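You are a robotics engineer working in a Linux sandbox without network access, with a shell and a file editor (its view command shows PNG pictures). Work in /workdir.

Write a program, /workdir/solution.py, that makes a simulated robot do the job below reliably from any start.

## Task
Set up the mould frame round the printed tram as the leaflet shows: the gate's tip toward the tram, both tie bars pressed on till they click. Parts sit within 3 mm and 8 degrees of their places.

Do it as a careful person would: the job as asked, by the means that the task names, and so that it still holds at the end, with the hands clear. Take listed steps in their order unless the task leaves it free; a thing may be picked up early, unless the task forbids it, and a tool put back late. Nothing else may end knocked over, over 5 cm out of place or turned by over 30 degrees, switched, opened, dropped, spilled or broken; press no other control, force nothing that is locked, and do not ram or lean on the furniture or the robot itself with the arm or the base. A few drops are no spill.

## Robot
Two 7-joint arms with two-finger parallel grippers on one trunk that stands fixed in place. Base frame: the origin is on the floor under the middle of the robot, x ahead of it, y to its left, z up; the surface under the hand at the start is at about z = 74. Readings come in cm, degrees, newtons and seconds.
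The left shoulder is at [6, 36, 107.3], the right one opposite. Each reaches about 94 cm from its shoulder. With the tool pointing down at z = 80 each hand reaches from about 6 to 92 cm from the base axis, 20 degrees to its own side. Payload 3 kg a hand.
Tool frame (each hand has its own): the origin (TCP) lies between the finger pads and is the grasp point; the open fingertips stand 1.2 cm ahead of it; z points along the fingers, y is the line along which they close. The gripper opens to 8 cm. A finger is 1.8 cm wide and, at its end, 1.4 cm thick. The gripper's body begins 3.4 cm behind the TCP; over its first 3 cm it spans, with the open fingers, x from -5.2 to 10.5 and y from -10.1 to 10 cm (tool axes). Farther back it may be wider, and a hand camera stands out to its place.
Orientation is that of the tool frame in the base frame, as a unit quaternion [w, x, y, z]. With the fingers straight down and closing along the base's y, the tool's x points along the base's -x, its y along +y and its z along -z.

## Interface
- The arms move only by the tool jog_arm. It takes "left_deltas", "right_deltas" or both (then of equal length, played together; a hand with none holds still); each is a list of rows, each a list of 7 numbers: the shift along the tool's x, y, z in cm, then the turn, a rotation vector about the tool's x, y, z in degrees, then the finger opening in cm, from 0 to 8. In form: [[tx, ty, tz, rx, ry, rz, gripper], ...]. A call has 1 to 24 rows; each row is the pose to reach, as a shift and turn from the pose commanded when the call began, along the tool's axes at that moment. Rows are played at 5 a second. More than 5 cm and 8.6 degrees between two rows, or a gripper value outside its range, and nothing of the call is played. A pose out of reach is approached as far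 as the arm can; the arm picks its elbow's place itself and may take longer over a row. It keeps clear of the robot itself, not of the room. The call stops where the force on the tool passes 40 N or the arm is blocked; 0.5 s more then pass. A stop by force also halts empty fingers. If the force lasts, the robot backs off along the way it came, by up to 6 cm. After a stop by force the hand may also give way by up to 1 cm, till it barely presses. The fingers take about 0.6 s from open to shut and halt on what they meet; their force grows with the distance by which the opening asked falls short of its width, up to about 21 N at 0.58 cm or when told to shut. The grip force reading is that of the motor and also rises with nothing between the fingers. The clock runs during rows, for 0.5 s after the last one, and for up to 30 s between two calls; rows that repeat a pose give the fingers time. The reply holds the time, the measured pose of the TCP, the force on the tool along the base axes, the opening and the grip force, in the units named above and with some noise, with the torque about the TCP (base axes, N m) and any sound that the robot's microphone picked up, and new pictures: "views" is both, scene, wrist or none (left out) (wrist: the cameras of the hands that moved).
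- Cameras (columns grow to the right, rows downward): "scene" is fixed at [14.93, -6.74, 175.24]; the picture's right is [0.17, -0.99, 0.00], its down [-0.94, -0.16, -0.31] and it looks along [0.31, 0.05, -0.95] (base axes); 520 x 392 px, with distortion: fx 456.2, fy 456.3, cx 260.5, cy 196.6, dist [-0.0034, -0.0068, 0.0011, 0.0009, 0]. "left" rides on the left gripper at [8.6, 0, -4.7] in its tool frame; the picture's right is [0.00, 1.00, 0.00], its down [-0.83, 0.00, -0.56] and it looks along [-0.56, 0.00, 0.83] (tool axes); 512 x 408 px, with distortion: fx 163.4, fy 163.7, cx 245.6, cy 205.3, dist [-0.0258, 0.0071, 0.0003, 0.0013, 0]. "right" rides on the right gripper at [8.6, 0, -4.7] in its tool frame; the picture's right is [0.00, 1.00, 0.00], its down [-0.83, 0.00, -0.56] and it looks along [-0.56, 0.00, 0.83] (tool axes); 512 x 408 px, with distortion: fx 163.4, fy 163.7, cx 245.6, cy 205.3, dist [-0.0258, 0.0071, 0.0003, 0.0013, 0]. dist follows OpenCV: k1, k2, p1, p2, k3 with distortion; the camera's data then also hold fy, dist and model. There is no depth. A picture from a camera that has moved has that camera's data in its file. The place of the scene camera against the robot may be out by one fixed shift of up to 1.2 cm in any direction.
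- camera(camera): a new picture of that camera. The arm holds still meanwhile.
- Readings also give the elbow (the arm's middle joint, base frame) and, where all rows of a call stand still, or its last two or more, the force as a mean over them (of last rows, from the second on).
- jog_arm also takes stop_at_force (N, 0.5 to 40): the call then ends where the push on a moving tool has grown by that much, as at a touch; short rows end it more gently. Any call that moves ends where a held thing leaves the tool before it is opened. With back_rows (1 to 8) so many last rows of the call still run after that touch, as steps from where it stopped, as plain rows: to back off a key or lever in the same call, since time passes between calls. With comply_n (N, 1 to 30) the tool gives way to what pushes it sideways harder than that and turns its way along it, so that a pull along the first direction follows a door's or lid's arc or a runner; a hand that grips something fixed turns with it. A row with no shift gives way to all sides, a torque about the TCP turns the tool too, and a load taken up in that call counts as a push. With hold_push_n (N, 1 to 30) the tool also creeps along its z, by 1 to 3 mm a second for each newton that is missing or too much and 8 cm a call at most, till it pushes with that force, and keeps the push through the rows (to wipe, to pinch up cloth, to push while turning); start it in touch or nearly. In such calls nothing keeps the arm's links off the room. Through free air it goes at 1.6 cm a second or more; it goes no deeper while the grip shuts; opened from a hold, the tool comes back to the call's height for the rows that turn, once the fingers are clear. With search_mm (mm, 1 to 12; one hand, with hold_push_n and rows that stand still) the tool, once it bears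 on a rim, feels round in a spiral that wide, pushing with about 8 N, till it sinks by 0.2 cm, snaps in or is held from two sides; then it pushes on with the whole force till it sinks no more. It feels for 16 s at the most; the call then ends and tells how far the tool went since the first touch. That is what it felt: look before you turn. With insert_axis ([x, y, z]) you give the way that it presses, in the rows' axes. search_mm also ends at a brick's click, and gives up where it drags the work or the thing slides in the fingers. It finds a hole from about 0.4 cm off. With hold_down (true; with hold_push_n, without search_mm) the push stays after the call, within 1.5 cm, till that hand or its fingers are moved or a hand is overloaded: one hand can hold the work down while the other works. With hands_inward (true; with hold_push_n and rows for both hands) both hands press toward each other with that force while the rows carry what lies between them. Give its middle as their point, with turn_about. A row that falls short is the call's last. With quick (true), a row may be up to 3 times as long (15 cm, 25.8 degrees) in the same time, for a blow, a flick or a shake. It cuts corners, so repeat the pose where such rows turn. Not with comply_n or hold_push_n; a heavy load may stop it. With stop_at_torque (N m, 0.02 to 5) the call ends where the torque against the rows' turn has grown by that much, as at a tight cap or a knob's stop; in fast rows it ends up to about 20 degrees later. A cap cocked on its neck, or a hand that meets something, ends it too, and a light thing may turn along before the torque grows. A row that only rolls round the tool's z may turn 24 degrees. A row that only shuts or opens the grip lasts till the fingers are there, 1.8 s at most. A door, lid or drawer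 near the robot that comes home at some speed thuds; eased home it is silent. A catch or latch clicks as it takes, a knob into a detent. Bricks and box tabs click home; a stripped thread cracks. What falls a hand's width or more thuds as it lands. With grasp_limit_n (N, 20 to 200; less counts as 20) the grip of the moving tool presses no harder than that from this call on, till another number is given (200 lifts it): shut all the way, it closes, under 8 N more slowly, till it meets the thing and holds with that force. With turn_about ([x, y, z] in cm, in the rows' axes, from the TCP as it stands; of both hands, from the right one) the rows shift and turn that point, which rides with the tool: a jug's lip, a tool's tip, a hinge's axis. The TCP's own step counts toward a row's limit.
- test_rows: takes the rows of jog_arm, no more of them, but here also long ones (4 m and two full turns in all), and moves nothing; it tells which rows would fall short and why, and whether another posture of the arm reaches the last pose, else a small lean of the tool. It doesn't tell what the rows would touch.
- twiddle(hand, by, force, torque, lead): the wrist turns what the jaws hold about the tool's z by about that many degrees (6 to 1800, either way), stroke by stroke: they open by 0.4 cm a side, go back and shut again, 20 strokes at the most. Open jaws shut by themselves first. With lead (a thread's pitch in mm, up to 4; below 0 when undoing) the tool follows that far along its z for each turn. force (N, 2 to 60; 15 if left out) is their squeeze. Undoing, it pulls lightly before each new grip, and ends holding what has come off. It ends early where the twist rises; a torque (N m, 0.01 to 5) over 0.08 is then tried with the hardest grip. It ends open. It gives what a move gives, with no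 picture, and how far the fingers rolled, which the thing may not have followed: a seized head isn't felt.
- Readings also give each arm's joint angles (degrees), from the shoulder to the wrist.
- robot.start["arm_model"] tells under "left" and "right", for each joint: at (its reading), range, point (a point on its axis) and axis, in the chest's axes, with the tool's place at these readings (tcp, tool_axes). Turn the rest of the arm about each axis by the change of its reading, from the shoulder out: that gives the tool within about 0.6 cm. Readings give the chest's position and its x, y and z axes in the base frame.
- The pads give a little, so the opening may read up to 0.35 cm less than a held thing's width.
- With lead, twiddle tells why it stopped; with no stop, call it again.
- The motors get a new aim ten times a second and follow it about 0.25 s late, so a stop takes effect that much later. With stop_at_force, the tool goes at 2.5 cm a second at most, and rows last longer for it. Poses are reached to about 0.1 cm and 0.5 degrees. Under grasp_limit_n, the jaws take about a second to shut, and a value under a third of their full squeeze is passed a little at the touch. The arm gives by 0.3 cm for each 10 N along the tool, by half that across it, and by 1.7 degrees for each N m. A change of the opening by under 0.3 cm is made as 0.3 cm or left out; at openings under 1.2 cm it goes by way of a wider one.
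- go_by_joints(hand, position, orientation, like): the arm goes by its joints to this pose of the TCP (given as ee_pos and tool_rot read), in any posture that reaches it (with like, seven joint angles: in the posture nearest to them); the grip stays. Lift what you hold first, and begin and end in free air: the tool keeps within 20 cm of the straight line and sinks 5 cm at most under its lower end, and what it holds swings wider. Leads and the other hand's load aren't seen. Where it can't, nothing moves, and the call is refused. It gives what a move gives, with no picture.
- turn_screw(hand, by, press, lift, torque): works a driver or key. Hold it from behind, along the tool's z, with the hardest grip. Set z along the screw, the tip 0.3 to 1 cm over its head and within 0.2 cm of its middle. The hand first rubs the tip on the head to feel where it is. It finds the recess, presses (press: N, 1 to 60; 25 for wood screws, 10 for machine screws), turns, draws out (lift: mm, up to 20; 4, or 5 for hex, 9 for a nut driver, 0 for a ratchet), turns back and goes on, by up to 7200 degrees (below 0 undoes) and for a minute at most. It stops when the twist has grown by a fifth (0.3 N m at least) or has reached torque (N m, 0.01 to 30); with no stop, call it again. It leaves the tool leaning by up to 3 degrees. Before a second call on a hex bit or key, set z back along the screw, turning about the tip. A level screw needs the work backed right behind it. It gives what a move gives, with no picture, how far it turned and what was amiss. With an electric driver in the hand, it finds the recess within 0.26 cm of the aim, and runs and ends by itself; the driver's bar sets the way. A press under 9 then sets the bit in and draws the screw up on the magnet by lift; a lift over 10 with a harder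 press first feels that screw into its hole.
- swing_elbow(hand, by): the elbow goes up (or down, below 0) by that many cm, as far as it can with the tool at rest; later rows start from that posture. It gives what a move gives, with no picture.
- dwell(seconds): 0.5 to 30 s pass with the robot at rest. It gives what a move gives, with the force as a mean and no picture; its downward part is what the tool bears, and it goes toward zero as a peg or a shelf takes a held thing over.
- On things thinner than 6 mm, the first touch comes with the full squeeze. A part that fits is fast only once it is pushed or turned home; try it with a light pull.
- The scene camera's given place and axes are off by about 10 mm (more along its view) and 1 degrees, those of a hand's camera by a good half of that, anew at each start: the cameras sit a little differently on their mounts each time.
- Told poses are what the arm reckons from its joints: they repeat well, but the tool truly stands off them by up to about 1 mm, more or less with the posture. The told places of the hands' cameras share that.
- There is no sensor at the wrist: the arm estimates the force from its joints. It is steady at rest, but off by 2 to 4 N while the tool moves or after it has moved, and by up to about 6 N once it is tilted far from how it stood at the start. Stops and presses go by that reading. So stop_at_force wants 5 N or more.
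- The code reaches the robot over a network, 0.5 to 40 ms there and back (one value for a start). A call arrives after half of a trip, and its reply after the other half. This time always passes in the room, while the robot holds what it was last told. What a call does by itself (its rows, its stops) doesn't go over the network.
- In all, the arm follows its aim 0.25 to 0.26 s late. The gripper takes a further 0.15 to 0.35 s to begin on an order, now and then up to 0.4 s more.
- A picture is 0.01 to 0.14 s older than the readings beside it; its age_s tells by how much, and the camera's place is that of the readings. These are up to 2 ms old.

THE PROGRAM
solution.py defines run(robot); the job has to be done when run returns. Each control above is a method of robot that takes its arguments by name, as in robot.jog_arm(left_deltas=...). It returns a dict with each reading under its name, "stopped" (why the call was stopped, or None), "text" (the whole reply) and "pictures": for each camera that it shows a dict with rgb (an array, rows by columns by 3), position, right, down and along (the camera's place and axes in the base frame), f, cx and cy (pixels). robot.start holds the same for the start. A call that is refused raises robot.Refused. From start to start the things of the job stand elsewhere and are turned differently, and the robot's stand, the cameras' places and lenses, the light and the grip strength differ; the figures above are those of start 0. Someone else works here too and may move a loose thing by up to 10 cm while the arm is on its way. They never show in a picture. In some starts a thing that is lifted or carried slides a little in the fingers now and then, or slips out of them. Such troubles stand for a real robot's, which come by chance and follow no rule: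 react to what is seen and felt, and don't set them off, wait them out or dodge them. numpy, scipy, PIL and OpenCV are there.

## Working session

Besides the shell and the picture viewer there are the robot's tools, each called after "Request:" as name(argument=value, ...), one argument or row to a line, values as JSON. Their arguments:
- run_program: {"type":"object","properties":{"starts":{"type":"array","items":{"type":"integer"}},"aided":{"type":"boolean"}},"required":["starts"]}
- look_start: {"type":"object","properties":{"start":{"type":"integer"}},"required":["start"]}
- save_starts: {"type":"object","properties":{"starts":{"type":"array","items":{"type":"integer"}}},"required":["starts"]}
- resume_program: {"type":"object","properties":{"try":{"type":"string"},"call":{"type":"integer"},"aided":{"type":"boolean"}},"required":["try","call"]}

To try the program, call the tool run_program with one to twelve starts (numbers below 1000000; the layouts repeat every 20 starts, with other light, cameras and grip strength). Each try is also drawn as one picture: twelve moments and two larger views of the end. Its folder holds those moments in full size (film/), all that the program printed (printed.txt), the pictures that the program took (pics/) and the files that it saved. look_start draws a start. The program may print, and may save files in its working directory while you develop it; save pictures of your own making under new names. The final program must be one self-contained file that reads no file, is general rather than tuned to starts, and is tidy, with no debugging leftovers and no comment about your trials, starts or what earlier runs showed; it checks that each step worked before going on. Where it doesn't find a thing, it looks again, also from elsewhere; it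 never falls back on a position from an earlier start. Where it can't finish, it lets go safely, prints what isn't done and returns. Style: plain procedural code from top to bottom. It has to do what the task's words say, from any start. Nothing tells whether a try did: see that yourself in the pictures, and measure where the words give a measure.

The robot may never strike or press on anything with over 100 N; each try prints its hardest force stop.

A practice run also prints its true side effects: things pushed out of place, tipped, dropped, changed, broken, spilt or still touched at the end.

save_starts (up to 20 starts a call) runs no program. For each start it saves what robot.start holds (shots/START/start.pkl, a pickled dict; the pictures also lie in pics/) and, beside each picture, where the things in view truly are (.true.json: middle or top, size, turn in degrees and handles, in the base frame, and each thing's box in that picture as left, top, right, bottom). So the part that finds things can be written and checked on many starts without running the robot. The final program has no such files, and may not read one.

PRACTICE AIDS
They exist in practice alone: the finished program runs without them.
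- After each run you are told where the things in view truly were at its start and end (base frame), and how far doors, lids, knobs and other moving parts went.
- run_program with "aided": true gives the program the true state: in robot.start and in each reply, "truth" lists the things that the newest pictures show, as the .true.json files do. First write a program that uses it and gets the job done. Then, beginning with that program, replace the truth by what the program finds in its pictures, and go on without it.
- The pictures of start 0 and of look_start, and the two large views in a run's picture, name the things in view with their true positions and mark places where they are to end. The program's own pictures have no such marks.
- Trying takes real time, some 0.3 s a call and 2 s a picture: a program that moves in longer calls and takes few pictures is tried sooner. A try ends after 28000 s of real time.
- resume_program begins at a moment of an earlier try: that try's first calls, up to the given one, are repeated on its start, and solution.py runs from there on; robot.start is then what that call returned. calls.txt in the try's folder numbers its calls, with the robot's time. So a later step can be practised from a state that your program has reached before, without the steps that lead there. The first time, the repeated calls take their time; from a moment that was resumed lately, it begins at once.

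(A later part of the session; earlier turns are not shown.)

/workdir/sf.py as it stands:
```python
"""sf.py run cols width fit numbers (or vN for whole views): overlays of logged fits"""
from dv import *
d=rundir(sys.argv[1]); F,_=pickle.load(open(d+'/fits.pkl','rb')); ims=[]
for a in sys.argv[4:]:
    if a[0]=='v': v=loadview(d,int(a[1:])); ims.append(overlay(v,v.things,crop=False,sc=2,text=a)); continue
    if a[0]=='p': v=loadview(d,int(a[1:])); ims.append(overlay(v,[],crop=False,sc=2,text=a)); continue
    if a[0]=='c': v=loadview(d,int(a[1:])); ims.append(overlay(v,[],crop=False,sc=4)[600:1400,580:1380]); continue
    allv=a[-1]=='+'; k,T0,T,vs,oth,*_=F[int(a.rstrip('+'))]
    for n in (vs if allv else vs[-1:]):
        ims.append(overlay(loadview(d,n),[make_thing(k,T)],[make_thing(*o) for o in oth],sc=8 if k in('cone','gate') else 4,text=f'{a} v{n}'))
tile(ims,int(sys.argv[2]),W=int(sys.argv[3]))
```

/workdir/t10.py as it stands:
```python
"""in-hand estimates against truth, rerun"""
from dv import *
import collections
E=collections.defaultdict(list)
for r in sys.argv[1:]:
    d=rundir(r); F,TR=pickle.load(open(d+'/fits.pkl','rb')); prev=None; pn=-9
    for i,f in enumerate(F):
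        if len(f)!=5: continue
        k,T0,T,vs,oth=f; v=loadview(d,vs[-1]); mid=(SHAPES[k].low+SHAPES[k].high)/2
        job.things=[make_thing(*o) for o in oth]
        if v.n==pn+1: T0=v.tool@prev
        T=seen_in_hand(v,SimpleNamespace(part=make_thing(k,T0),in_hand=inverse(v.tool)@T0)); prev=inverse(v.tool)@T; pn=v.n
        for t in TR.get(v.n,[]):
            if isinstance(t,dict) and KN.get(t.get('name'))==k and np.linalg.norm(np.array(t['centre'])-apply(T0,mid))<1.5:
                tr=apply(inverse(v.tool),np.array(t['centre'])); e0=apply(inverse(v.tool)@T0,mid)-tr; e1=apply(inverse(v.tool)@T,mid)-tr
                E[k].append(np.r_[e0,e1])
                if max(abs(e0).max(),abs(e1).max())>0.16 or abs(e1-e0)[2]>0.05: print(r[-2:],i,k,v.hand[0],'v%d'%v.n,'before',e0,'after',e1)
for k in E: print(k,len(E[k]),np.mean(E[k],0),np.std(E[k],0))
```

```bash
cd /workdir && cat > f.sh <<'E'
#!/bin/sh
awk -v a=$2 -v b=$3 '{n=substr($1,2)+0} n>=a && n<=b' runs/$1/log.txt | grep -vE "refit<|REFIT|FIND|seen_place<|set_opening<rel|creep<line_up|creep<lower" | sed -e 's/<[a-z_]*//; s/  */ /g; s/\[ /[/g; s/stop_a=/saf/; s/it sank and bears again.*/SANK/' | cut -c1-${W:-150}
E
chmod +x f.sh; awk '{n=substr($1,2)+0} n>=118 && n<=136' runs/015_start56/log.txt | sed -e 's/  */ /g' | cut -c1-150; python sf.py 015_start56 3 520 53 54 56 59 64 70; python t10.py 015_start56
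```

```text
#118 creep<line_up jog r stop_a=8 (54.61 9.55 79.26|-134.8 t0.4) miss [ 0.02 -0.05 0. ] F [ 0.6 -1. -0.9] w1.30 
#119 creep<seat jog r stop_a=8 (54.60 9.63 78.09|-134.8 t0.3) miss [0.01 0.03 0.08] F [ 1. -0.5 0.2] w1.30 
#120 set_opening<release jog r (54.67 9.57 78.04|-134.8 t0.3) miss [ 0.08 -0.03 0.03] F [ 0.8 -0.3 -1.2] w2.09 
#122 seen_place<in_place fit49 base v38 (52.77 4.93 73.98|-89.9 t0.1) d [-0.02 -0.01 -0.02 0.01 0.15 0.01] s0.83
#122 seen_place<in_place fit50 bed v38 (52.82 4.91 75.19|-89.9 t0.1) d [ 0.05 -0.02 0.02 0.01 -0.02 -0.02] s0.92
#122 in_place<put_in fit51 cone v38 (54.61 9.58 76.84|-14.9 t0.5) d [-0. -0.03 0. 0.24 -0.45 -0. ] s0.90
#122 put_in<fill IN_PLACE cone True 
#122 fill<run CHOOSE cone (66.34 8.07 74.00|-5.1 t0.1) left cost 0.3 grip (0.00 0.00 1.35|-165.0 t0.0) open 2.8 
#127 refit<come_down fit52 cone v39 (66.32 8.06 73.98|-5.1 t0.2) d [-0.03 -0.01 -0.02 -0.01 -0.03 -0. ] s0.94
#127 refit<come_down fit53 cone v39 (66.32 8.06 73.97|-5.1 t0.2) d [ 0. -0. -0.01 -0.02 -0.04 -0. ] s0.94
#127 come_down<pick REFIT cone 0.94 
#127 come_down<pick FIND cone (66.33 8.06 73.96|3.7 t0.0)0.94 
#129 creep<lower jog l stop_a=8 (66.35 8.10 75.29|-170.1 t0.3) miss [ 0.03 0.04 -0.03] F [0.2 1.6 0. ] w2.77 
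#130 refit<pick fit54 cone v40 (66.34 8.07 74.00|-5.1 t0.3) d [ 0.02 0.01 0.03 0.01 -0.05 -0. ] s0.83
#130 refit<pick fit55 cone v40 (66.33 8.07 74.00|-5.1 t0.3) d [-0.01 -0. 0.01 0.01 -0.08 -0. ] s0.83
#130 pick<fill REFIT cone 0.83 
#131 set_opening<pick jog l (66.36 8.10 75.29|-170.1 t0.3) miss [ 0.04 0.04 -0.03] F [0.3 1.5 0.4] w1.30 
#136 line_up<put_in HAND fit56 cone v41 H0 0.28 [-0.01 -0.05 -0. ] H1 0.40 [-0.01 0.96 0. ] SLID [-0.01 0.96 0. ]
#136 seen_place<line_up fit57 base v41 (52.70 4.99 74.00|-90.0 t0.1) d [-0.02 0.01 0. -0.09 0.01 0. ] s0.72
#136 seen_place<line_up fit58 bed v41 (52.73 4.97 75.22|-90.1 t0.1) d [ 0.03 -0.02 0.03 0.02 -0.01 -0.07] s0.89
56 56 cone l v41 before [0.01 0.03 0.03] after [0.   0.05 0.99]
56 59 cone l v42 before [0.08 0.05 1.03] after [0.07 0.01 1.77]
bed 2 [ 0.01 -0.02  0.02  0.06 -0.03  0.03] [0.08 0.03 0.03 0.01 0.02 0.02]
cone 6 [ 0.04  0.01  0.23  0.03 -0.    0.51] [0.04 0.03 0.36 0.04 0.04 0.66]
```

View /workdir/v/a.png

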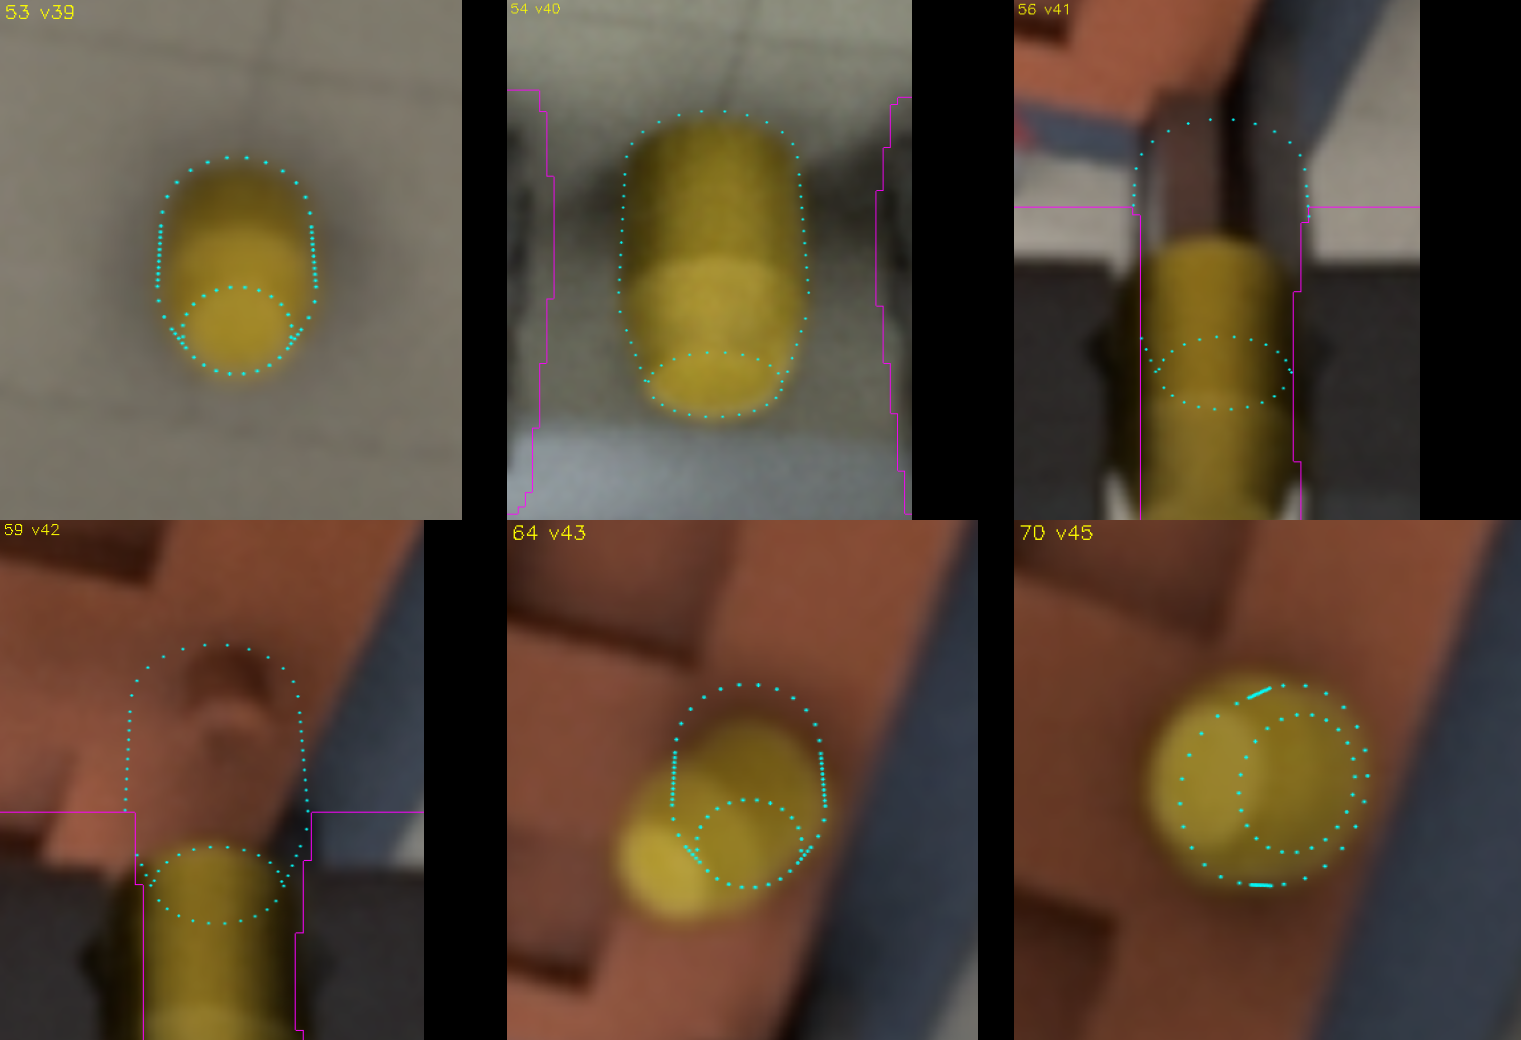

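```bash
cd /workdir && ./f.sh 015_start55 110 151 | grep -E "HAND|creep|seat|in_place"; echo; ./f.sh 015_start55 230 312 | grep -vE "set_opening"; python t10.py 015_start55
```

```text
#115 line_up HAND fit43 cone v36 H0 0.80 [-0. -0.05 0.01] H1 0.80 [-0.09 0.04 -0. ] 
#118 line_up HAND fit46 cone v37 H0 0.56 [0.01 -0.02 0. ] H1 0.60 [-0.19 0.13 -0. ] 
#121 creep jog l saf8 (59.62 4.84 79.11|45.3 t20.2) miss [0.02 -0.02 0.74] F [1. 2.1 1.4] w1.26 TOUCH 
#122 seat jog l hold_p=10 search=2.5 (59.49 4.94 78.54|45.5 t20.7) miss [-0.13 0.1 -0.57] F [2.6 1.8 2.4] w1.26 SANK
#125 in_place fit51 cone v38 (59.54 4.93 76.75|-30.1 t0.2) d [-0.04 0.01 0. -0.15 -0.09 0. ] s0.85
#141 line_up HAND fit56 cone v41 H0 0.70 [-0.01 -0.01 -0. ] H1 0.67 [0.09 -0.08 -0. ] 
#144 line_up HAND fit59 cone v42 H0 0.82 [0.02 0.01 -0. ] H1 0.78 [0.09 -0.03 -0. ] 
#147 creep jog r saf8 (59.26 -2.65 79.23|-179.8 t19.9) miss [0.02 0.06 0.79] F [0.7 -0.6 0.1] w1.26 TOUCH 
#148 seat jog r hold_p=10 search=2.5 (59.52 -2.73 78.55|-179.6 t19.6) miss [0.26 -0.08 -0.68] F [-1.8 0.3 0.2] w1.26 SANK
#151 in_place fit64 cone v43 (59.80 -2.75 76.90|-14.8 t0.3) d [0.06 -0.03 0. -0.08 0.33 -0. ] s0.81

#232 line_up HAND fit105 long wall v62 H0 0.92 [-0.01 -0.01 0.02] H1 0.92 [0. -0.04 -0.01] 
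#235 creep jog l saf8 (61.16 0.13 85.83|90.1 t0.3) miss [0.09 -0.11 0.29] F [0.4 -0.4 5.1] w0.34 
#236 seat jog l (61.12 0.30 85.78|90.1 t0.3) miss [0.05 -0.09 0.24] F [1.6 -0.5 3.9] w0.34 
#237 seat jog l (61.11 0.13 85.72|90.2 t0.2) miss [0.04 0.04 0.17] F [1.3 1.6 3.9] w0.34 
#238 seat jog l (61.13 0.15 85.73|90.1 t0.1) miss [0.06 -0.09 0.19] F [0.8 -0.6 4.7] w0.34 
#239 creep jog l saf8 (61.13 0.10 82.89|90.0 t0.5) miss [0.06 -0.14 2.56] F [3. -1. 1.1] w0.34 TOUCH 
#240 seat jog l hold_p=10 search=2.5 (60.93 0.12 82.70|94.8 t0.4) miss [-0.2 0.02 -0.19] F [2.4 1.5 9.8] w0.34 ['the left tool went since the first to
#241 creep jog l saf8 (61.00 0.16 86.57|89.6 t0.3) miss [-0.07 -0.08 -0.39] F [1.3 0.3 -0.1] w0.34 
#245 line_up HAND fit107 long wall v63 H0 0.26 [-0. -0. 0.22] H1 0.31 [0. 0.43 0. ] SLID [0. 0.43 0. ]
#248 line_up HAND fit109 long wall v64 H0 0.34 [-0. -0.02 -0.15] H1 0.34 [0. 0.5 0. ] 
#251 creep jog l saf8 (61.16 0.17 86.02|89.0 t0.5) miss [0.07 -0.04 0.05] F [0.3 0.7 -0.8] w0.34 
#252 seat jog l (61.12 0.32 85.99|89.0 t0.4) miss [0.03 -0.04 0.02] F [0.6 0.4 -0.8] w0.34 
#253 seat jog l (61.10 0.04 85.97|89.0 t0.5) miss [0.01 -0.02 0. ] F [0.4 0.5 0.5] w0.34 
#254 seat jog l (61.10 0.17 85.96|89.0 t0.4) miss [0.01 -0.04 -0.01] F [1. 0.3 0. ] w0.34 
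#255 creep jog l saf8 (61.11 0.17 82.82|89.0 t0.5) miss [0.02 -0.04 2.06] F [0.9 -1.7 1.6] w0.34 TOUCH 
#256 seat jog l hold_p=10 search=2.5 (61.07 -0.28 82.56|86.6 t0.6) miss [-0.04 -0.45 -0.26] F [3.5 1.1 7.4] w0.34 ['the left tool went since the first
#257 creep jog l saf8 (60.96 0.06 87.05|89.4 t0.6) miss [-0.13 -0.15 -0.34] F [1. 0.4 0.6] w0.34 
#257 fill PRINT long wall: it does not go in
#262 creep jog l saf6 (61.44 24.77 82.21|90.6 t0.3) miss [0.04 0. 1.89] F [0.7 -1. 1.1] w0.34 TOUCH 
#271 fill CHOOSE long wall (61.45 25.50 74.80|90.8 t0.0) left cost 1.5 grip (0.00 0.00 5.00|-0.0 t0.0) open 1.8 
#281 line_up HAND fit125 long wall v70 H0 0.16 [0. 0.01 0.47] H1 0.86 [0. 0.06 0. ] SLID [0. 0.14 0. ]
#284 line_up HAND fit127 long wall v71 H0 0.81 [-0. -0.03 0.12] H1 0.87 [-0. -0.11 0. ] 
#287 creep jog l saf8 (61.17 0.04 85.49|89.9 t0.4) miss [0.06 -0.09 0.23] F [2.6 -1.7 5.2] w0.34 
#288 seat jog l (61.17 0.11 85.53|89.9 t0.4) miss [0.06 -0.17 0.27] F [2.2 -1.3 5.1] w0.34 
#289 seat jog l (61.13 0.00 85.49|89.8 t0.4) miss [0.02 0.02 0.23] F [2.3 0.8 4. ] w0.34 
#290 seat jog l (61.15 0.00 85.49|89.8 t0.3) miss [0.04 -0.13 0.23] F [2.1 -0.8 4.6] w0.34 
#291 creep jog l saf8 (61.14 -0.08 82.15|89.7 t0.3) miss [0.03 -0.21 2.1 ] F [2.1 -0.6 1.8] w0.34 TOUCH 
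#292 seat jog l hold_p=10 search=2.5 (61.16 -0.14 82.13|89.4 t0.6) miss [0.02 -0.06 -0.02] F [1.4 1.8 7. ] w0.34 ['the left tool went since the first 
#293 creep jog l saf8 (60.94 0.01 86.35|90.3 t0.5) miss [-0.17 -0.12 -0.33] F [1.4 0. 0.2] w0.34 
#297 line_up HAND fit129 long wall v72 H0 0.40 [0. 0.04 0.29] H1 0.56 [0. 0.94 0. ] SLID [0. 0.94 0. ]
#300 line_up HAND fit131 long wall v73 H0 0.62 [-0. 0.05 0.09] H1 0.64 [0. 0.19 -0. ] 
#303 creep jog l saf8 (61.00 0.10 86.22|90.4 t0.3) miss [0.01 0.01 0.02] F [1.1 -0.1 0.2] w0.34 
#304 seat jog l (60.97 0.28 86.18|90.4 t0.3) miss [-0.02 0.04 -0.02] F [1.7 -0.1 0.2] w0.34 
#305 seat jog l (60.99 -0.03 86.19|90.4 t0.3) miss [-0.01 0.03 -0.01] F [1.2 1.3 -0.2] w0.34 
#306 seat jog l (60.98 0.06 86.20|90.4 t0.3) miss [-0.01 -0.03 0. ] F [0.6 1.5 -0.2] w0.34 
#307 creep jog l saf8 (60.98 0.01 82.15|90.4 t0.3) miss [-0.01 -0.08 1.16] F [1.5 0.2 0.5] w0.34 TOUCH 
#308 seat jog l hold_p=10 search=2.5 (60.86 0.06 82.09|89.8 t0.7) miss [-0.12 0.05 -0.06] F [1.7 -1.6 7. ] w0.34 ['the left tool went since the first 
#312 in_place fit134 long wall v74 (60.89 0.10 75.09|91.1 t1.1) d [-0.12 -0.07 0.02 -0.31 -1.09 1. ] s0.88
#312 put_in IN_PLACE long wall True 
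#312 fill CHOOSE long wall (66.06 25.37 74.80|90.8 t0.0) left cost 1.7 grip (0.00 0.00 4.55|-0.0 t0.0) open 1.8 
55 20 bed r v26 before [-0.   -0.1  -0.47] after [-0.   -0.14 -0.09]
55 43 cone l v36 before [ 0.12 -0.12  0.14] after [ 0.11 -0.17  0.14]
55 46 cone l v37 before [ 0.11 -0.26  0.12] after [ 0.12 -0.27  0.12]
55 56 cone r v41 before [-0.18  0.01  0.  ] after [-0.19  0.01  0.  ]
55 59 cone r v42 before [-0.23  0.04  0.03] after [-0.21  0.05  0.03]
55 77 tram r v51 before [-0.03 -0.11 -0.16] after [-0.02 -0.13 -0.16]
55 80 tram r v52 before [ 0.05 -0.03 -0.18] after [ 0.06 -0.07 -0.18]
55 90 gate l v56 before [ 0.21 -0.01  0.12] after [ 0.22 -0.08  0.12]
55 93 gate l v57 before [ 0.27 -0.    0.11] after [ 0.28 -0.02  0.11]
55 103 long wall l v61 before [-0.47  0.01 -0.15] after [-0.47 -0.06  0.15]
55 105 long wall l v62 before [-0.41  0.02  0.11] after [-0.41  0.01  0.11]
55 125 long wall l v70 before [-1.37  0.02  0.04] after [-1.37 -0.08  0.18]
55 127 long wall l v71 before [-1.33 -0.03  0.16] after [-1.33 -0.06  0.16]
55 139 long wall l v77 before [0.09 0.13 0.1 ] after [0.09 0.08 0.8 ]
55 141 long wall l v78 before [ 0.14 -0.01  0.81] after [ 0.13 -0.01  0.81]
55 149 short wall l v82 before [-0.26  0.15  0.03] after [-0.25  0.03  0.03]
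55 151 short wall l v83 before [-0.25  0.01  0.  ] after [-0.24  0.    0.  ]
55 169 tie bar l v92 before [-0.18  0.12  0.04] after [-0.19  0.02  0.04]
55 171 tie bar l v93 before [-0.18  0.1   0.03] after [-0.16  0.05  0.04]
55 191 tie bar l v107 before [-0.11  0.25  0.01] after [-0.08  0.13  0.02]
bed 2 [ 0.01 -0.09 -0.27  0.02 -0.11 -0.07] [0.01 0.01 0.2  0.02 0.04 0.02]
cone 6 [-0.04 -0.08  0.04 -0.04 -0.1   0.04] [0.13 0.1  0.07 0.13 0.11 0.07]
tram 2 [ 0.01 -0.07 -0.17  0.02 -0.1  -0.17] [0.04 0.04 0.01 0.04 0.03 0.01]
gate 2 [ 0.24 -0.01  0.11  0.25 -0.05  0.11] [0.03 0.01 0.   0.03 0.03 0.  ]
long wall 6 [-0.56  0.02  0.18 -0.56 -0.02  0.37] [0.6  0.05 0.3  0.6  0.05 0.31]
short wall 4 [-0.2   0.09  0.01 -0.19  0.02  0.01] [0.06 0.06 0.01 0.06 0.01 0.01]
tie bar 4 [-0.16  0.14  0.01 -0.14  0.06  0.01] [0.03 0.06 0.03 0.04 0.04 0.03]
```

```bash
cd /workdir; wc -l src/*; cat mk.sh; cat src/a_head.py src/b_see.py
```

```text
  218 src/a_head.py
  157 src/b_see.py
  161 src/c_find.py
  102 src/d_room.py
  131 src/e_move.py
  126 src/g_survey.py
  191 src/h_plan.py
  168 src/k_pick.py
   73 src/y_run.py
   93 src/z_dev.py
 1420 total
#!/bin/sh
# mk.sh dev | final
cd /workdir
if [ "$1" = final ]; then cat src/[a-y]_*.py > solution.py; else cat src/[a-z]_*.py > solution.py; fi
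python -c "import ast;ast.parse(open('solution.py').read())" && wc -l solution.py
"""Sets up the mould frame round the printed tram, in the leaflet's order.

Lengths are in cm and angles in degrees. A pose is a 4 x 4 matrix in the robot's base frame.
The frame's own axes are u (toward the red arrow), v (across) and z (up from the table).
"""
import functools
import itertools
from types import SimpleNamespace

import cv2
import numpy as np
from scipy import ndimage
from scipy.spatial import ConvexHull
from scipy.spatial.transform import Rotation

TABLE = 74.0
SIDE = {"left": 1, "right": -1}

job = SimpleNamespace()


class Setback(Exception):
    """A step did not work."""


def check(condition, complaint):
    if not condition:
        raise Setback(complaint)


# ---------------------------------------------------------------- poses

def shift(x=0.0, y=0.0, z=0.0):
    pose = np.eye(4)
    pose[:3, 3] = x, y, z
    return pose


def turn(axis, angle):
    pose = np.eye(4)
    pose[:3, :3] = Rotation.from_euler(axis, angle, degrees=True).as_matrix()
    return pose


def from_row(row):
    """The pose of a shift and a rotation vector."""
    pose = shift(*row[:3])
    pose[:3, :3] = Rotation.from_rotvec(np.array(row[3:6], float), degrees=True).as_matrix()
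    return pose


def to_row(pose):
    return np.r_[pose[:3, 3], Rotation.from_matrix(pose[:3, :3]).as_rotvec(degrees=True)]


def inverse(pose):
    return np.linalg.inv(pose)


def apply(pose, points):
    return points @ pose[:3, :3].T + pose[:3, 3]


def unit(vectors):
    return vectors / np.linalg.norm(vectors, axis=-1, keepdims=True)


def gap(a, b):
    """The distance and the angle between two poses."""
    row = to_row(inverse(a) @ b)
    return np.linalg.norm(row[:3]), np.linalg.norm(row[3:])


def apart(a, b):
    """The level distance between two poses."""
    return np.hypot(*(a[:2, 3] - b[:2, 3]))


def upright(pose):
    return shift(*pose[:3, 3]) @ turn("z", np.degrees(np.arctan2(pose[1, 0], pose[0, 0])))


DOWN = turn("y", 180)


# ---------------------------------------------------------------- shapes

def rect(x0, x1, y0, y1, z):
    return np.array([[x, y, z] for x in (x0, x1) for y in (y0, y1)], float)


def box(x0, x1, y0, y1, z0, z1):
    return np.vstack([rect(x0, x1, y0, y1, z0), rect(x0, x1, y0, y1, z1)])


def stack(x, y, *levels):
    """A convex solid of rectangles about (x, y), each given as (half length, half width, z)."""
    return np.vstack([rect(x - a, x + a, y - b, y + b, z) for a, b, z in levels])


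def lathe(x, y, *levels):
    """A convex solid of circles about (x, y), each given as (radius, z)."""
    angles = np.radians(np.arange(0, 360, 15))
    return np.array([[x + r * np.cos(a), y + r * np.sin(a), z] for r, z in levels for a in angles])


def face_planes(solid):
    return np.unique(ConvexHull(solid).equations.round(6) + 0.0, axis=0)


def skin_points(solids, spacing):
    """Points spread over the faces of convex solids."""
    points = []
    for solid in solids:
        for triangle in solid[ConvexHull(solid).simplices]:
            n = int(np.linalg.norm(triangle - np.roll(triangle, 1, 0), axis=1).max() / spacing) + 1
            points.append(np.array([(i, j, n - i - j) for i in range(n + 1) for j in range(n + 1 - i)]) @ triangle / n)
    points = np.vstack(points)
    return np.vstack([*solids, points[np.unique((points / spacing).round(), axis=0, return_index=True)[1]]])


def make_shape(solids, spacing):
    """A union of convex solids, with points along its outer edges and over its faces."""
    planes = [face_planes(solid) for solid in solids]
    edges = []
    for solid in solids:
        hull = ConvexHull(solid)
        for face, corners in enumerate(hull.simplices):
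            for k, other in enumerate(hull.neighbors[face]):
                normals = hull.equations[[face, other], :3]
                p, q = solid[np.delete(corners, k)]
                length = np.linalg.norm(q - p)
                if other > face and normals[0] @ normals[1] < 0.999 and length > 0.08:
                    n = max(1, int(length / spacing))
                    edges += [[p + (q - p) * (i + 1) / (n + 1), (q - p) / length, *normals] for i in range(n)]
    edges = np.array(edges)
    point, a, b = edges[:, 0], edges[:, 2], edges[:, 3]
    cosine = (a * b).sum(1, keepdims=True)
    covered = np.zeros(len(edges), bool)
    for probe in (a + unit(cosine * a - b), b + unit(cosine * b - a), a + b):
        for faces in planes:
            covered |= ((point + 0.01 * probe) @ faces[:, :3].T + faces[:, 3]).max(1) < 0
    corners = np.vstack(solids)
    return SimpleNamespace(solids=solids, planes=planes, edges=edges[~covered], skin=skin_points(solids, 0.4),
                           corners=corners, low=corners.min(0), high=corners.max(0))


PLATE, POST, STUD = 1.19, 6.45, 7.17
BED, POCKET, WALL = 1.65, 1.15, 5.1
SHORT_SLOT, LONG_SLOT = 7.235, 3.135
BED_STUDS = [(-4.70, -1.80), (-4.70, 1.80), (2.77, 1.80)]
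TRAM_POCKET, GATE_POCKET = -0.60, 5.01
BLOCK_SLOTS, BLOCK_FLOOR = (-6.9, -2.3, 2.3, 6.9), 0.8


def base_solids():
    lip = POST - 0.15
    post = [np.vstack([box(6.34, 7.02, 2.24, 2.915, PLATE, lip), rect(6.34, 6.87, 2.24, 2.765, POST)]),
            np.vstack([box(6.34, 8.13, 3.353, 4.025, PLATE, lip), rect(6.34, 8.13, 3.5, 4.025, POST)]),
            np.vstack([box(7.455, 8.13, 2.24, 4.025, PLATE, lip), rect(7.605, 8.13, 2.24, 4.025, POST)]),
            box(6.82, 7.61, 2.715, 3.505, PLATE, POST),
            stack(SHORT_SLOT, LONG_SLOT, (0.34, 0.34, POST), (0.34, 0.34, 7.02), (0.225, 0.225, STUD))]
    arrow = np.array([[u, v, z] for u, v in ((8.42, 0), (9.72, 1.21), (9.72, -1.21)) for z in (1.0, PLATE + 0.02)])
    return [box(-9.97, 9.97, -5.17, 5.17, 0, PLATE), box(-12.17, 12.17, -1.17, 1.17, 0, 0.4), arrow,
            stack(-4.5, 0, (0.69, 0.69, PLATE), (0.69, 0.69, 1.82)),
            stack(3.0, 0, (0.43, 0.43, PLATE), (0.43, 0.43, 1.82))] + [
        solid * [i, j, 1] for solid in post for i in (-1, 1) for j in (-1, 1)]


def bed_solids():
    ends = [(-6.945, -3.235), (2.04, 4.07), (5.945, 6.945)]
    return ([box(x0, x1, -2.127, 2.127, 0, BED) for x0, x1 in ends]
            + [box(-6.235, 6.235, 1.036, 2.856, 0, BED) * [1, side, 1] for side in (-1, 1)]
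            + [box(4.0, 6.0, 0.935, 2.127, 0, BED) * [1, side, 1] for side in (-1, 1)]
            + [box(-6.0, 6.0, -2.0, 2.0, 0, POCKET)]
            + [lathe(x, y, (0.35, BED), (0.35, 2.23)) for x, y in BED_STUDS])


def tram_solids():
    body = stack(0, 0, (2.42, 0.9, 0), (2.56, 1.0, 0.22), (2.56, 1.0, 1.87), (2.56, 0.66, 2.11))
    return [body] + [stack(x, 0, (0.32, 0.32, 2.0), (0.32, 0.32, 2.2)) for x in (-1.4, 0, 1.4)]


def gate_solids():
    tip = np.array([[x, side * y, z] for x, y, heights in ((-0.89, 0.69, (0.73, 1.68)), (-2.87, 0.24, (1.04, 1.36)))
                    for z in heights for side in (-1, 1)])
    return [stack(0, 0, (0.8, 0.8, 0), (0.89, 0.89, 0.25), (0.89, 0.89, 1.95)), tip]


SHAPES = {
    "base": make_shape(base_solids(), 0.25),
    "bed": make_shape(bed_solids(), 0.2),
    "cone": make_shape([lathe(0, 0, (0.68, 0), (0.68, 1.11), (0.455, 1.645))], 0.1),
    "tram": make_shape(tram_solids(), 0.15),
    "gate": make_shape(gate_solids(), 0.12),
    "long wall": make_shape([box(-6.78, 6.78, -0.2, 0.2, 0, WALL)], 0.2),
    "short wall": make_shape([box(-2.68, 2.68, -0.2, 0.2, 0, WALL)], 0.15),
    "tie bar": make_shape([box(-4.025, 4.025, -0.9, 0.9, 0, 1.3)], 0.15),
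    "block": make_shape([box(-4.0, 4.0, -8.8, 8.8, 0, 1.8)], 0.25),
}


def finger_solids(opening):
    """The two fingers in the tool frame."""
    y = opening / 2
    pad = box(-0.9, 0.9, y, y + 1.45, -0.7, 1.2)
    shank = np.vstack([rect(-0.9, 0.9, y + 0.6, y + 1.5, -0.7), box(-1.05, 1.05, y + 1.1, y + 2.65, -3.4, -2.4)])
    return [solid * [1, side, 1] for solid in (pad, shank) for side in (-1, 1)]


FINGER_SKIN = skin_points(finger_solids(0.02), 0.2)
BODY_SKIN = np.vstack([
    skin_points([stack(0, 0, (2.1, 10.2, -3.4), (3.3, 10.2, -8)), box(-5.2, 0, -1.7, 1.7, -7, -4.4),
                 box(0, 10.5, -1.6, 1.6, -7, -3.4)], 0.45),
    skin_points([box(-3.3, 3.3, -10.2, 10.2, -12.6, -8), box(-5.2, 10.5, -1.7, 1.7, -10, -7),
                 box(-4.4, 4.4, -9, 9, -19, -12.6), lathe(0, 0, (5.6, -12.6), (6.5, -26))], 1.2)])


# ---------------------------------------------------------------- pictures

def make_view(hand, picture, tool, opening):
    """A hand camera's picture, white-balanced on the gripper's grey body."""
    image = picture["rgb"].astype(np.float32)
    grey = np.median(image[375:400, 60:450].reshape(-1, 3), axis=0)
    image *= grey.mean() / grey
    image *= 130 / np.percentile(image[:300].mean(2), 65)
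    axes = np.c_[picture["right"], picture["down"], picture["along"]]
    told = shift(*picture["position"])
    told[:3, :3] = Rotation.from_matrix(axes).as_matrix()
    lens = (picture["f"], picture["fy"], picture["cx"] - 0.5, picture["cy"] - 0.5, *picture["dist"])
    return SimpleNamespace(hand=hand, image=image, told=told, lens=lens, tool=tool, opening=opening, colours={})


def camera_pose(view):
    return view.told @ job.mount[view.hand]


def project(view, points):
    """The pixels of points; those that are not in front of the camera land far outside."""
    fx, fy, cx, cy, k1, k2, p1, p2, k3 = view.lens
    local = apply(inverse(camera_pose(view)), points)
    ahead = local[..., 2] > 0.33 * np.linalg.norm(local, axis=-1)
    depth = np.where(ahead, local[..., 2], 1e3)
    x, y = local[..., 0] / depth, local[..., 1] / depth
    r = x * x + y * y
    gain = 1 + r * (k1 + r * (k2 + r * k3))
    pixels = np.stack([fx * (x * gain + 2 * p1 * x * y + p2 * (r + 2 * x * x)) + cx,
                       fy * (y * gain + p1 * (r + 2 * y * y) + 2 * p2 * x * y) + cy], -1)
    pixels[~ahead] = -1e4
    return pixels


def sample(image, pixels, how=cv2.INTER_LINEAR):
    pixels = pixels.astype(np.float32)
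    return cv2.remap(image, pixels[..., 0], pixels[..., 1], how)


def silhouette(view, solids, pose):
    mask = np.zeros(view.image.shape[:2], np.uint8)
    for solid in solids:
        pixels = project(view, apply(pose, solid))
        pixels = pixels[pixels[:, 0] > -5e3]
        if len(pixels) > 2:
            cv2.fillConvexPoly(mask, cv2.convexHull((pixels * 16).astype(np.int32)), 255, cv2.LINE_AA, 4)
    return mask > 200


def open_area(view):
    """The pixels that the hand itself does not cover."""
    fingers = silhouette(view, finger_solids(view.opening), view.tool)
    body = project(view, apply(view.tool, np.array([[2.2, 0, -3.4]])))[0, 1]
    area = cv2.dilate(fingers.astype(np.uint8), np.ones((3, 3), np.uint8)) == 0
    area[int(body) - 3:] = area[:3] = area[:, :3] = area[:, -3:] = False
    return area.astype(np.uint8)


def hidden(points, eye, things):
    """Which of the points lie behind one of the things, seen from the eye."""
    result = np.zeros(len(points), bool)
    for thing in things:
        local = apply(inverse(thing.pose), points)
        rays = apply(inverse(thing.pose), eye) - local
        shape = SHAPES[thing.kind]
        middle, radius = (shape.low + shape.high) / 2, np.linalg.norm(shape.high - shape.low) / 2
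        near = np.flatnonzero(np.linalg.norm(np.cross(middle - local, unit(rays)), axis=1) < radius)
        for faces in shape.planes if len(near) else ():
            height = local[near] @ faces[:, :3].T + faces[:, 3] + 0.005
            slope = rays[near] @ faces[:, :3].T
            crossing = -height / np.where(abs(slope) < 1e-9, 1e-9, slope)
            enter = np.where(slope <= -1e-9, crossing, 0).max(1)
            leave = np.where(slope > -1e-9, crossing, 1).min(1)
            result[near] |= leave > enter + 1e-5
    return result


def make_thing(kind, pose):
    return SimpleNamespace(kind=kind, pose=pose, place=None)


def visible_edges(view, thing, others):
    """Points on the edges of a thing that show in a view, and the edges' directions."""
    eye = camera_pose(view)[:3, 3]
    edges = SHAPES[thing.kind].edges
    rays = unit(apply(inverse(thing.pose), eye) - edges[:, 0])
    a, b = (rays * edges[:, 2]).sum(1), (rays * edges[:, 3]).sum(1)
    sharp = (edges[:, 2] * edges[:, 3]).sum(1) < 0.8
    edges = edges[(a * b < 0) | (sharp & (np.minimum(a, b) > 0.15))]
    points = apply(thing.pose, edges[:, 0])
    shown = sample(view.area, project(view, points)[None], cv2.INTER_NEAREST)[0] > 0
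    edges, points = edges[shown], points[shown]
    shown = ~hidden(points, eye, [thing, *others])
    return points[shown], edges[shown, 1] @ thing.pose[:3, :3].T


def match_edges(view, thing, others, reach):
    """For each visible edge point: the pixels to the nearest edge in the picture, their change
    for each cm that the point moves, and how clear that edge is."""
    points, along = visible_edges(view, thing, others)
    pixels = project(view, points)
    change = np.stack([project(view, points + 0.01 * axis) - pixels for axis in np.eye(3)], -1) / 0.01
    tangent = (change @ along[..., None])[..., 0]
    long_enough = np.linalg.norm(tangent, axis=1) > 0.25 * np.linalg.norm(change, axis=(1, 2))
    points, pixels, change, tangent = (a[long_enough] for a in (points, pixels, change, tangent))
    if not len(points):
        return points, np.zeros(0), points, np.zeros(0)
    tangent = unit(tangent)
    normal = tangent[:, ::-1] * [-1, 1]
    steps = np.arange(-reach - 1, reach + 1.01, 0.5)
    lines = pixels[:, None] + steps[:, None] * normal[:, None]
    profile = sum(sample(view.image, lines + k * tangent[:, None], cv2.INTER_CUBIC) for k in (-1, 0, 1)) / 3
    contrast = np.linalg.norm(profile[:, 2:] - profile[:, :-2], axis=2)
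    before, peak, after = contrast[:, :-2], contrast[:, 1:-1], contrast[:, 2:]
    merit = (peak >= before) * (peak > after) * peak * np.exp(-(steps[2:-2] / reach) ** 2)
    best = np.arange(len(points)), merit.argmax(1)
    curve = np.minimum(before[best] - 2 * peak[best] + after[best], -1e-6)
    offset = steps[2:-2][best[1]] + np.clip(0.25 * (before[best] - after[best]) / curve, -0.5, 0.5)
    clarity = np.clip((peak[best] - 4) / 16, 0, 1) * (merit[best] > 0)
    return points, offset, (normal[:, None] @ change)[:, 0], clarity


def motion_rows(points, slopes, frame):
    """How the pixels change when the points make a small shift and turn about a frame."""
    local, slopes = apply(inverse(frame), points), slopes @ frame[:3, :3]
    return np.c_[slopes, np.radians(np.cross(local, slopes))]


def fit(thing, views, others, spread, reaches, frame=None, mount_spread=(0,) * 6):
    """Lays the edges of a thing on those in the views. Spread is how far its pose may be off about
    the frame, mount_spread how far the camera's may be. Returns the pose and the share of edges found."""
    frame = shift(*thing.pose[:3, 3]) if frame is None else frame
    stiffness = 1 / np.maximum(np.r_[spread, mount_spread], 1e-4) ** 2
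    total, pose, support = np.zeros(12), thing.pose, 0.0
    for reach in reaches:
        rows, offsets, clarities = [], [], []
        for view in views:
            points, offset, slopes, clarity = match_edges(view, make_thing(thing.kind, pose), others, reach)
            rows.append(np.c_[motion_rows(points, slopes, frame), -motion_rows(points, slopes, camera_pose(view))])
            offsets.append(offset)
            clarities.append(clarity)
        rows, offsets, clarities = np.vstack(rows), np.concatenate(offsets), np.concatenate(clarities)
        if len(rows) < 8:
            return thing.pose, 0.0
        step = np.zeros(12)
        for scale in (0.6, 0.4, 0.3, 0.2, 0.2, 0.2):
            weights = clarities / (1 + ((offsets - rows @ step) / (scale * reach)) ** 2)
            step = np.linalg.solve(rows.T @ (rows * weights[:, None]) + np.diag(stiffness),
                                   rows.T @ (weights * offsets) - stiffness * total)
        total += step
        pose = frame @ from_row(total[:6]) @ inverse(frame) @ thing.pose
        if any(mount_spread):
            job.mount[views[0].hand] = job.mount[views[0].hand] @ from_row(step[6:])
        support = np.mean(np.sqrt(clarities) * (abs(offsets - rows @ step) < 0.8))
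    return pose, support
```

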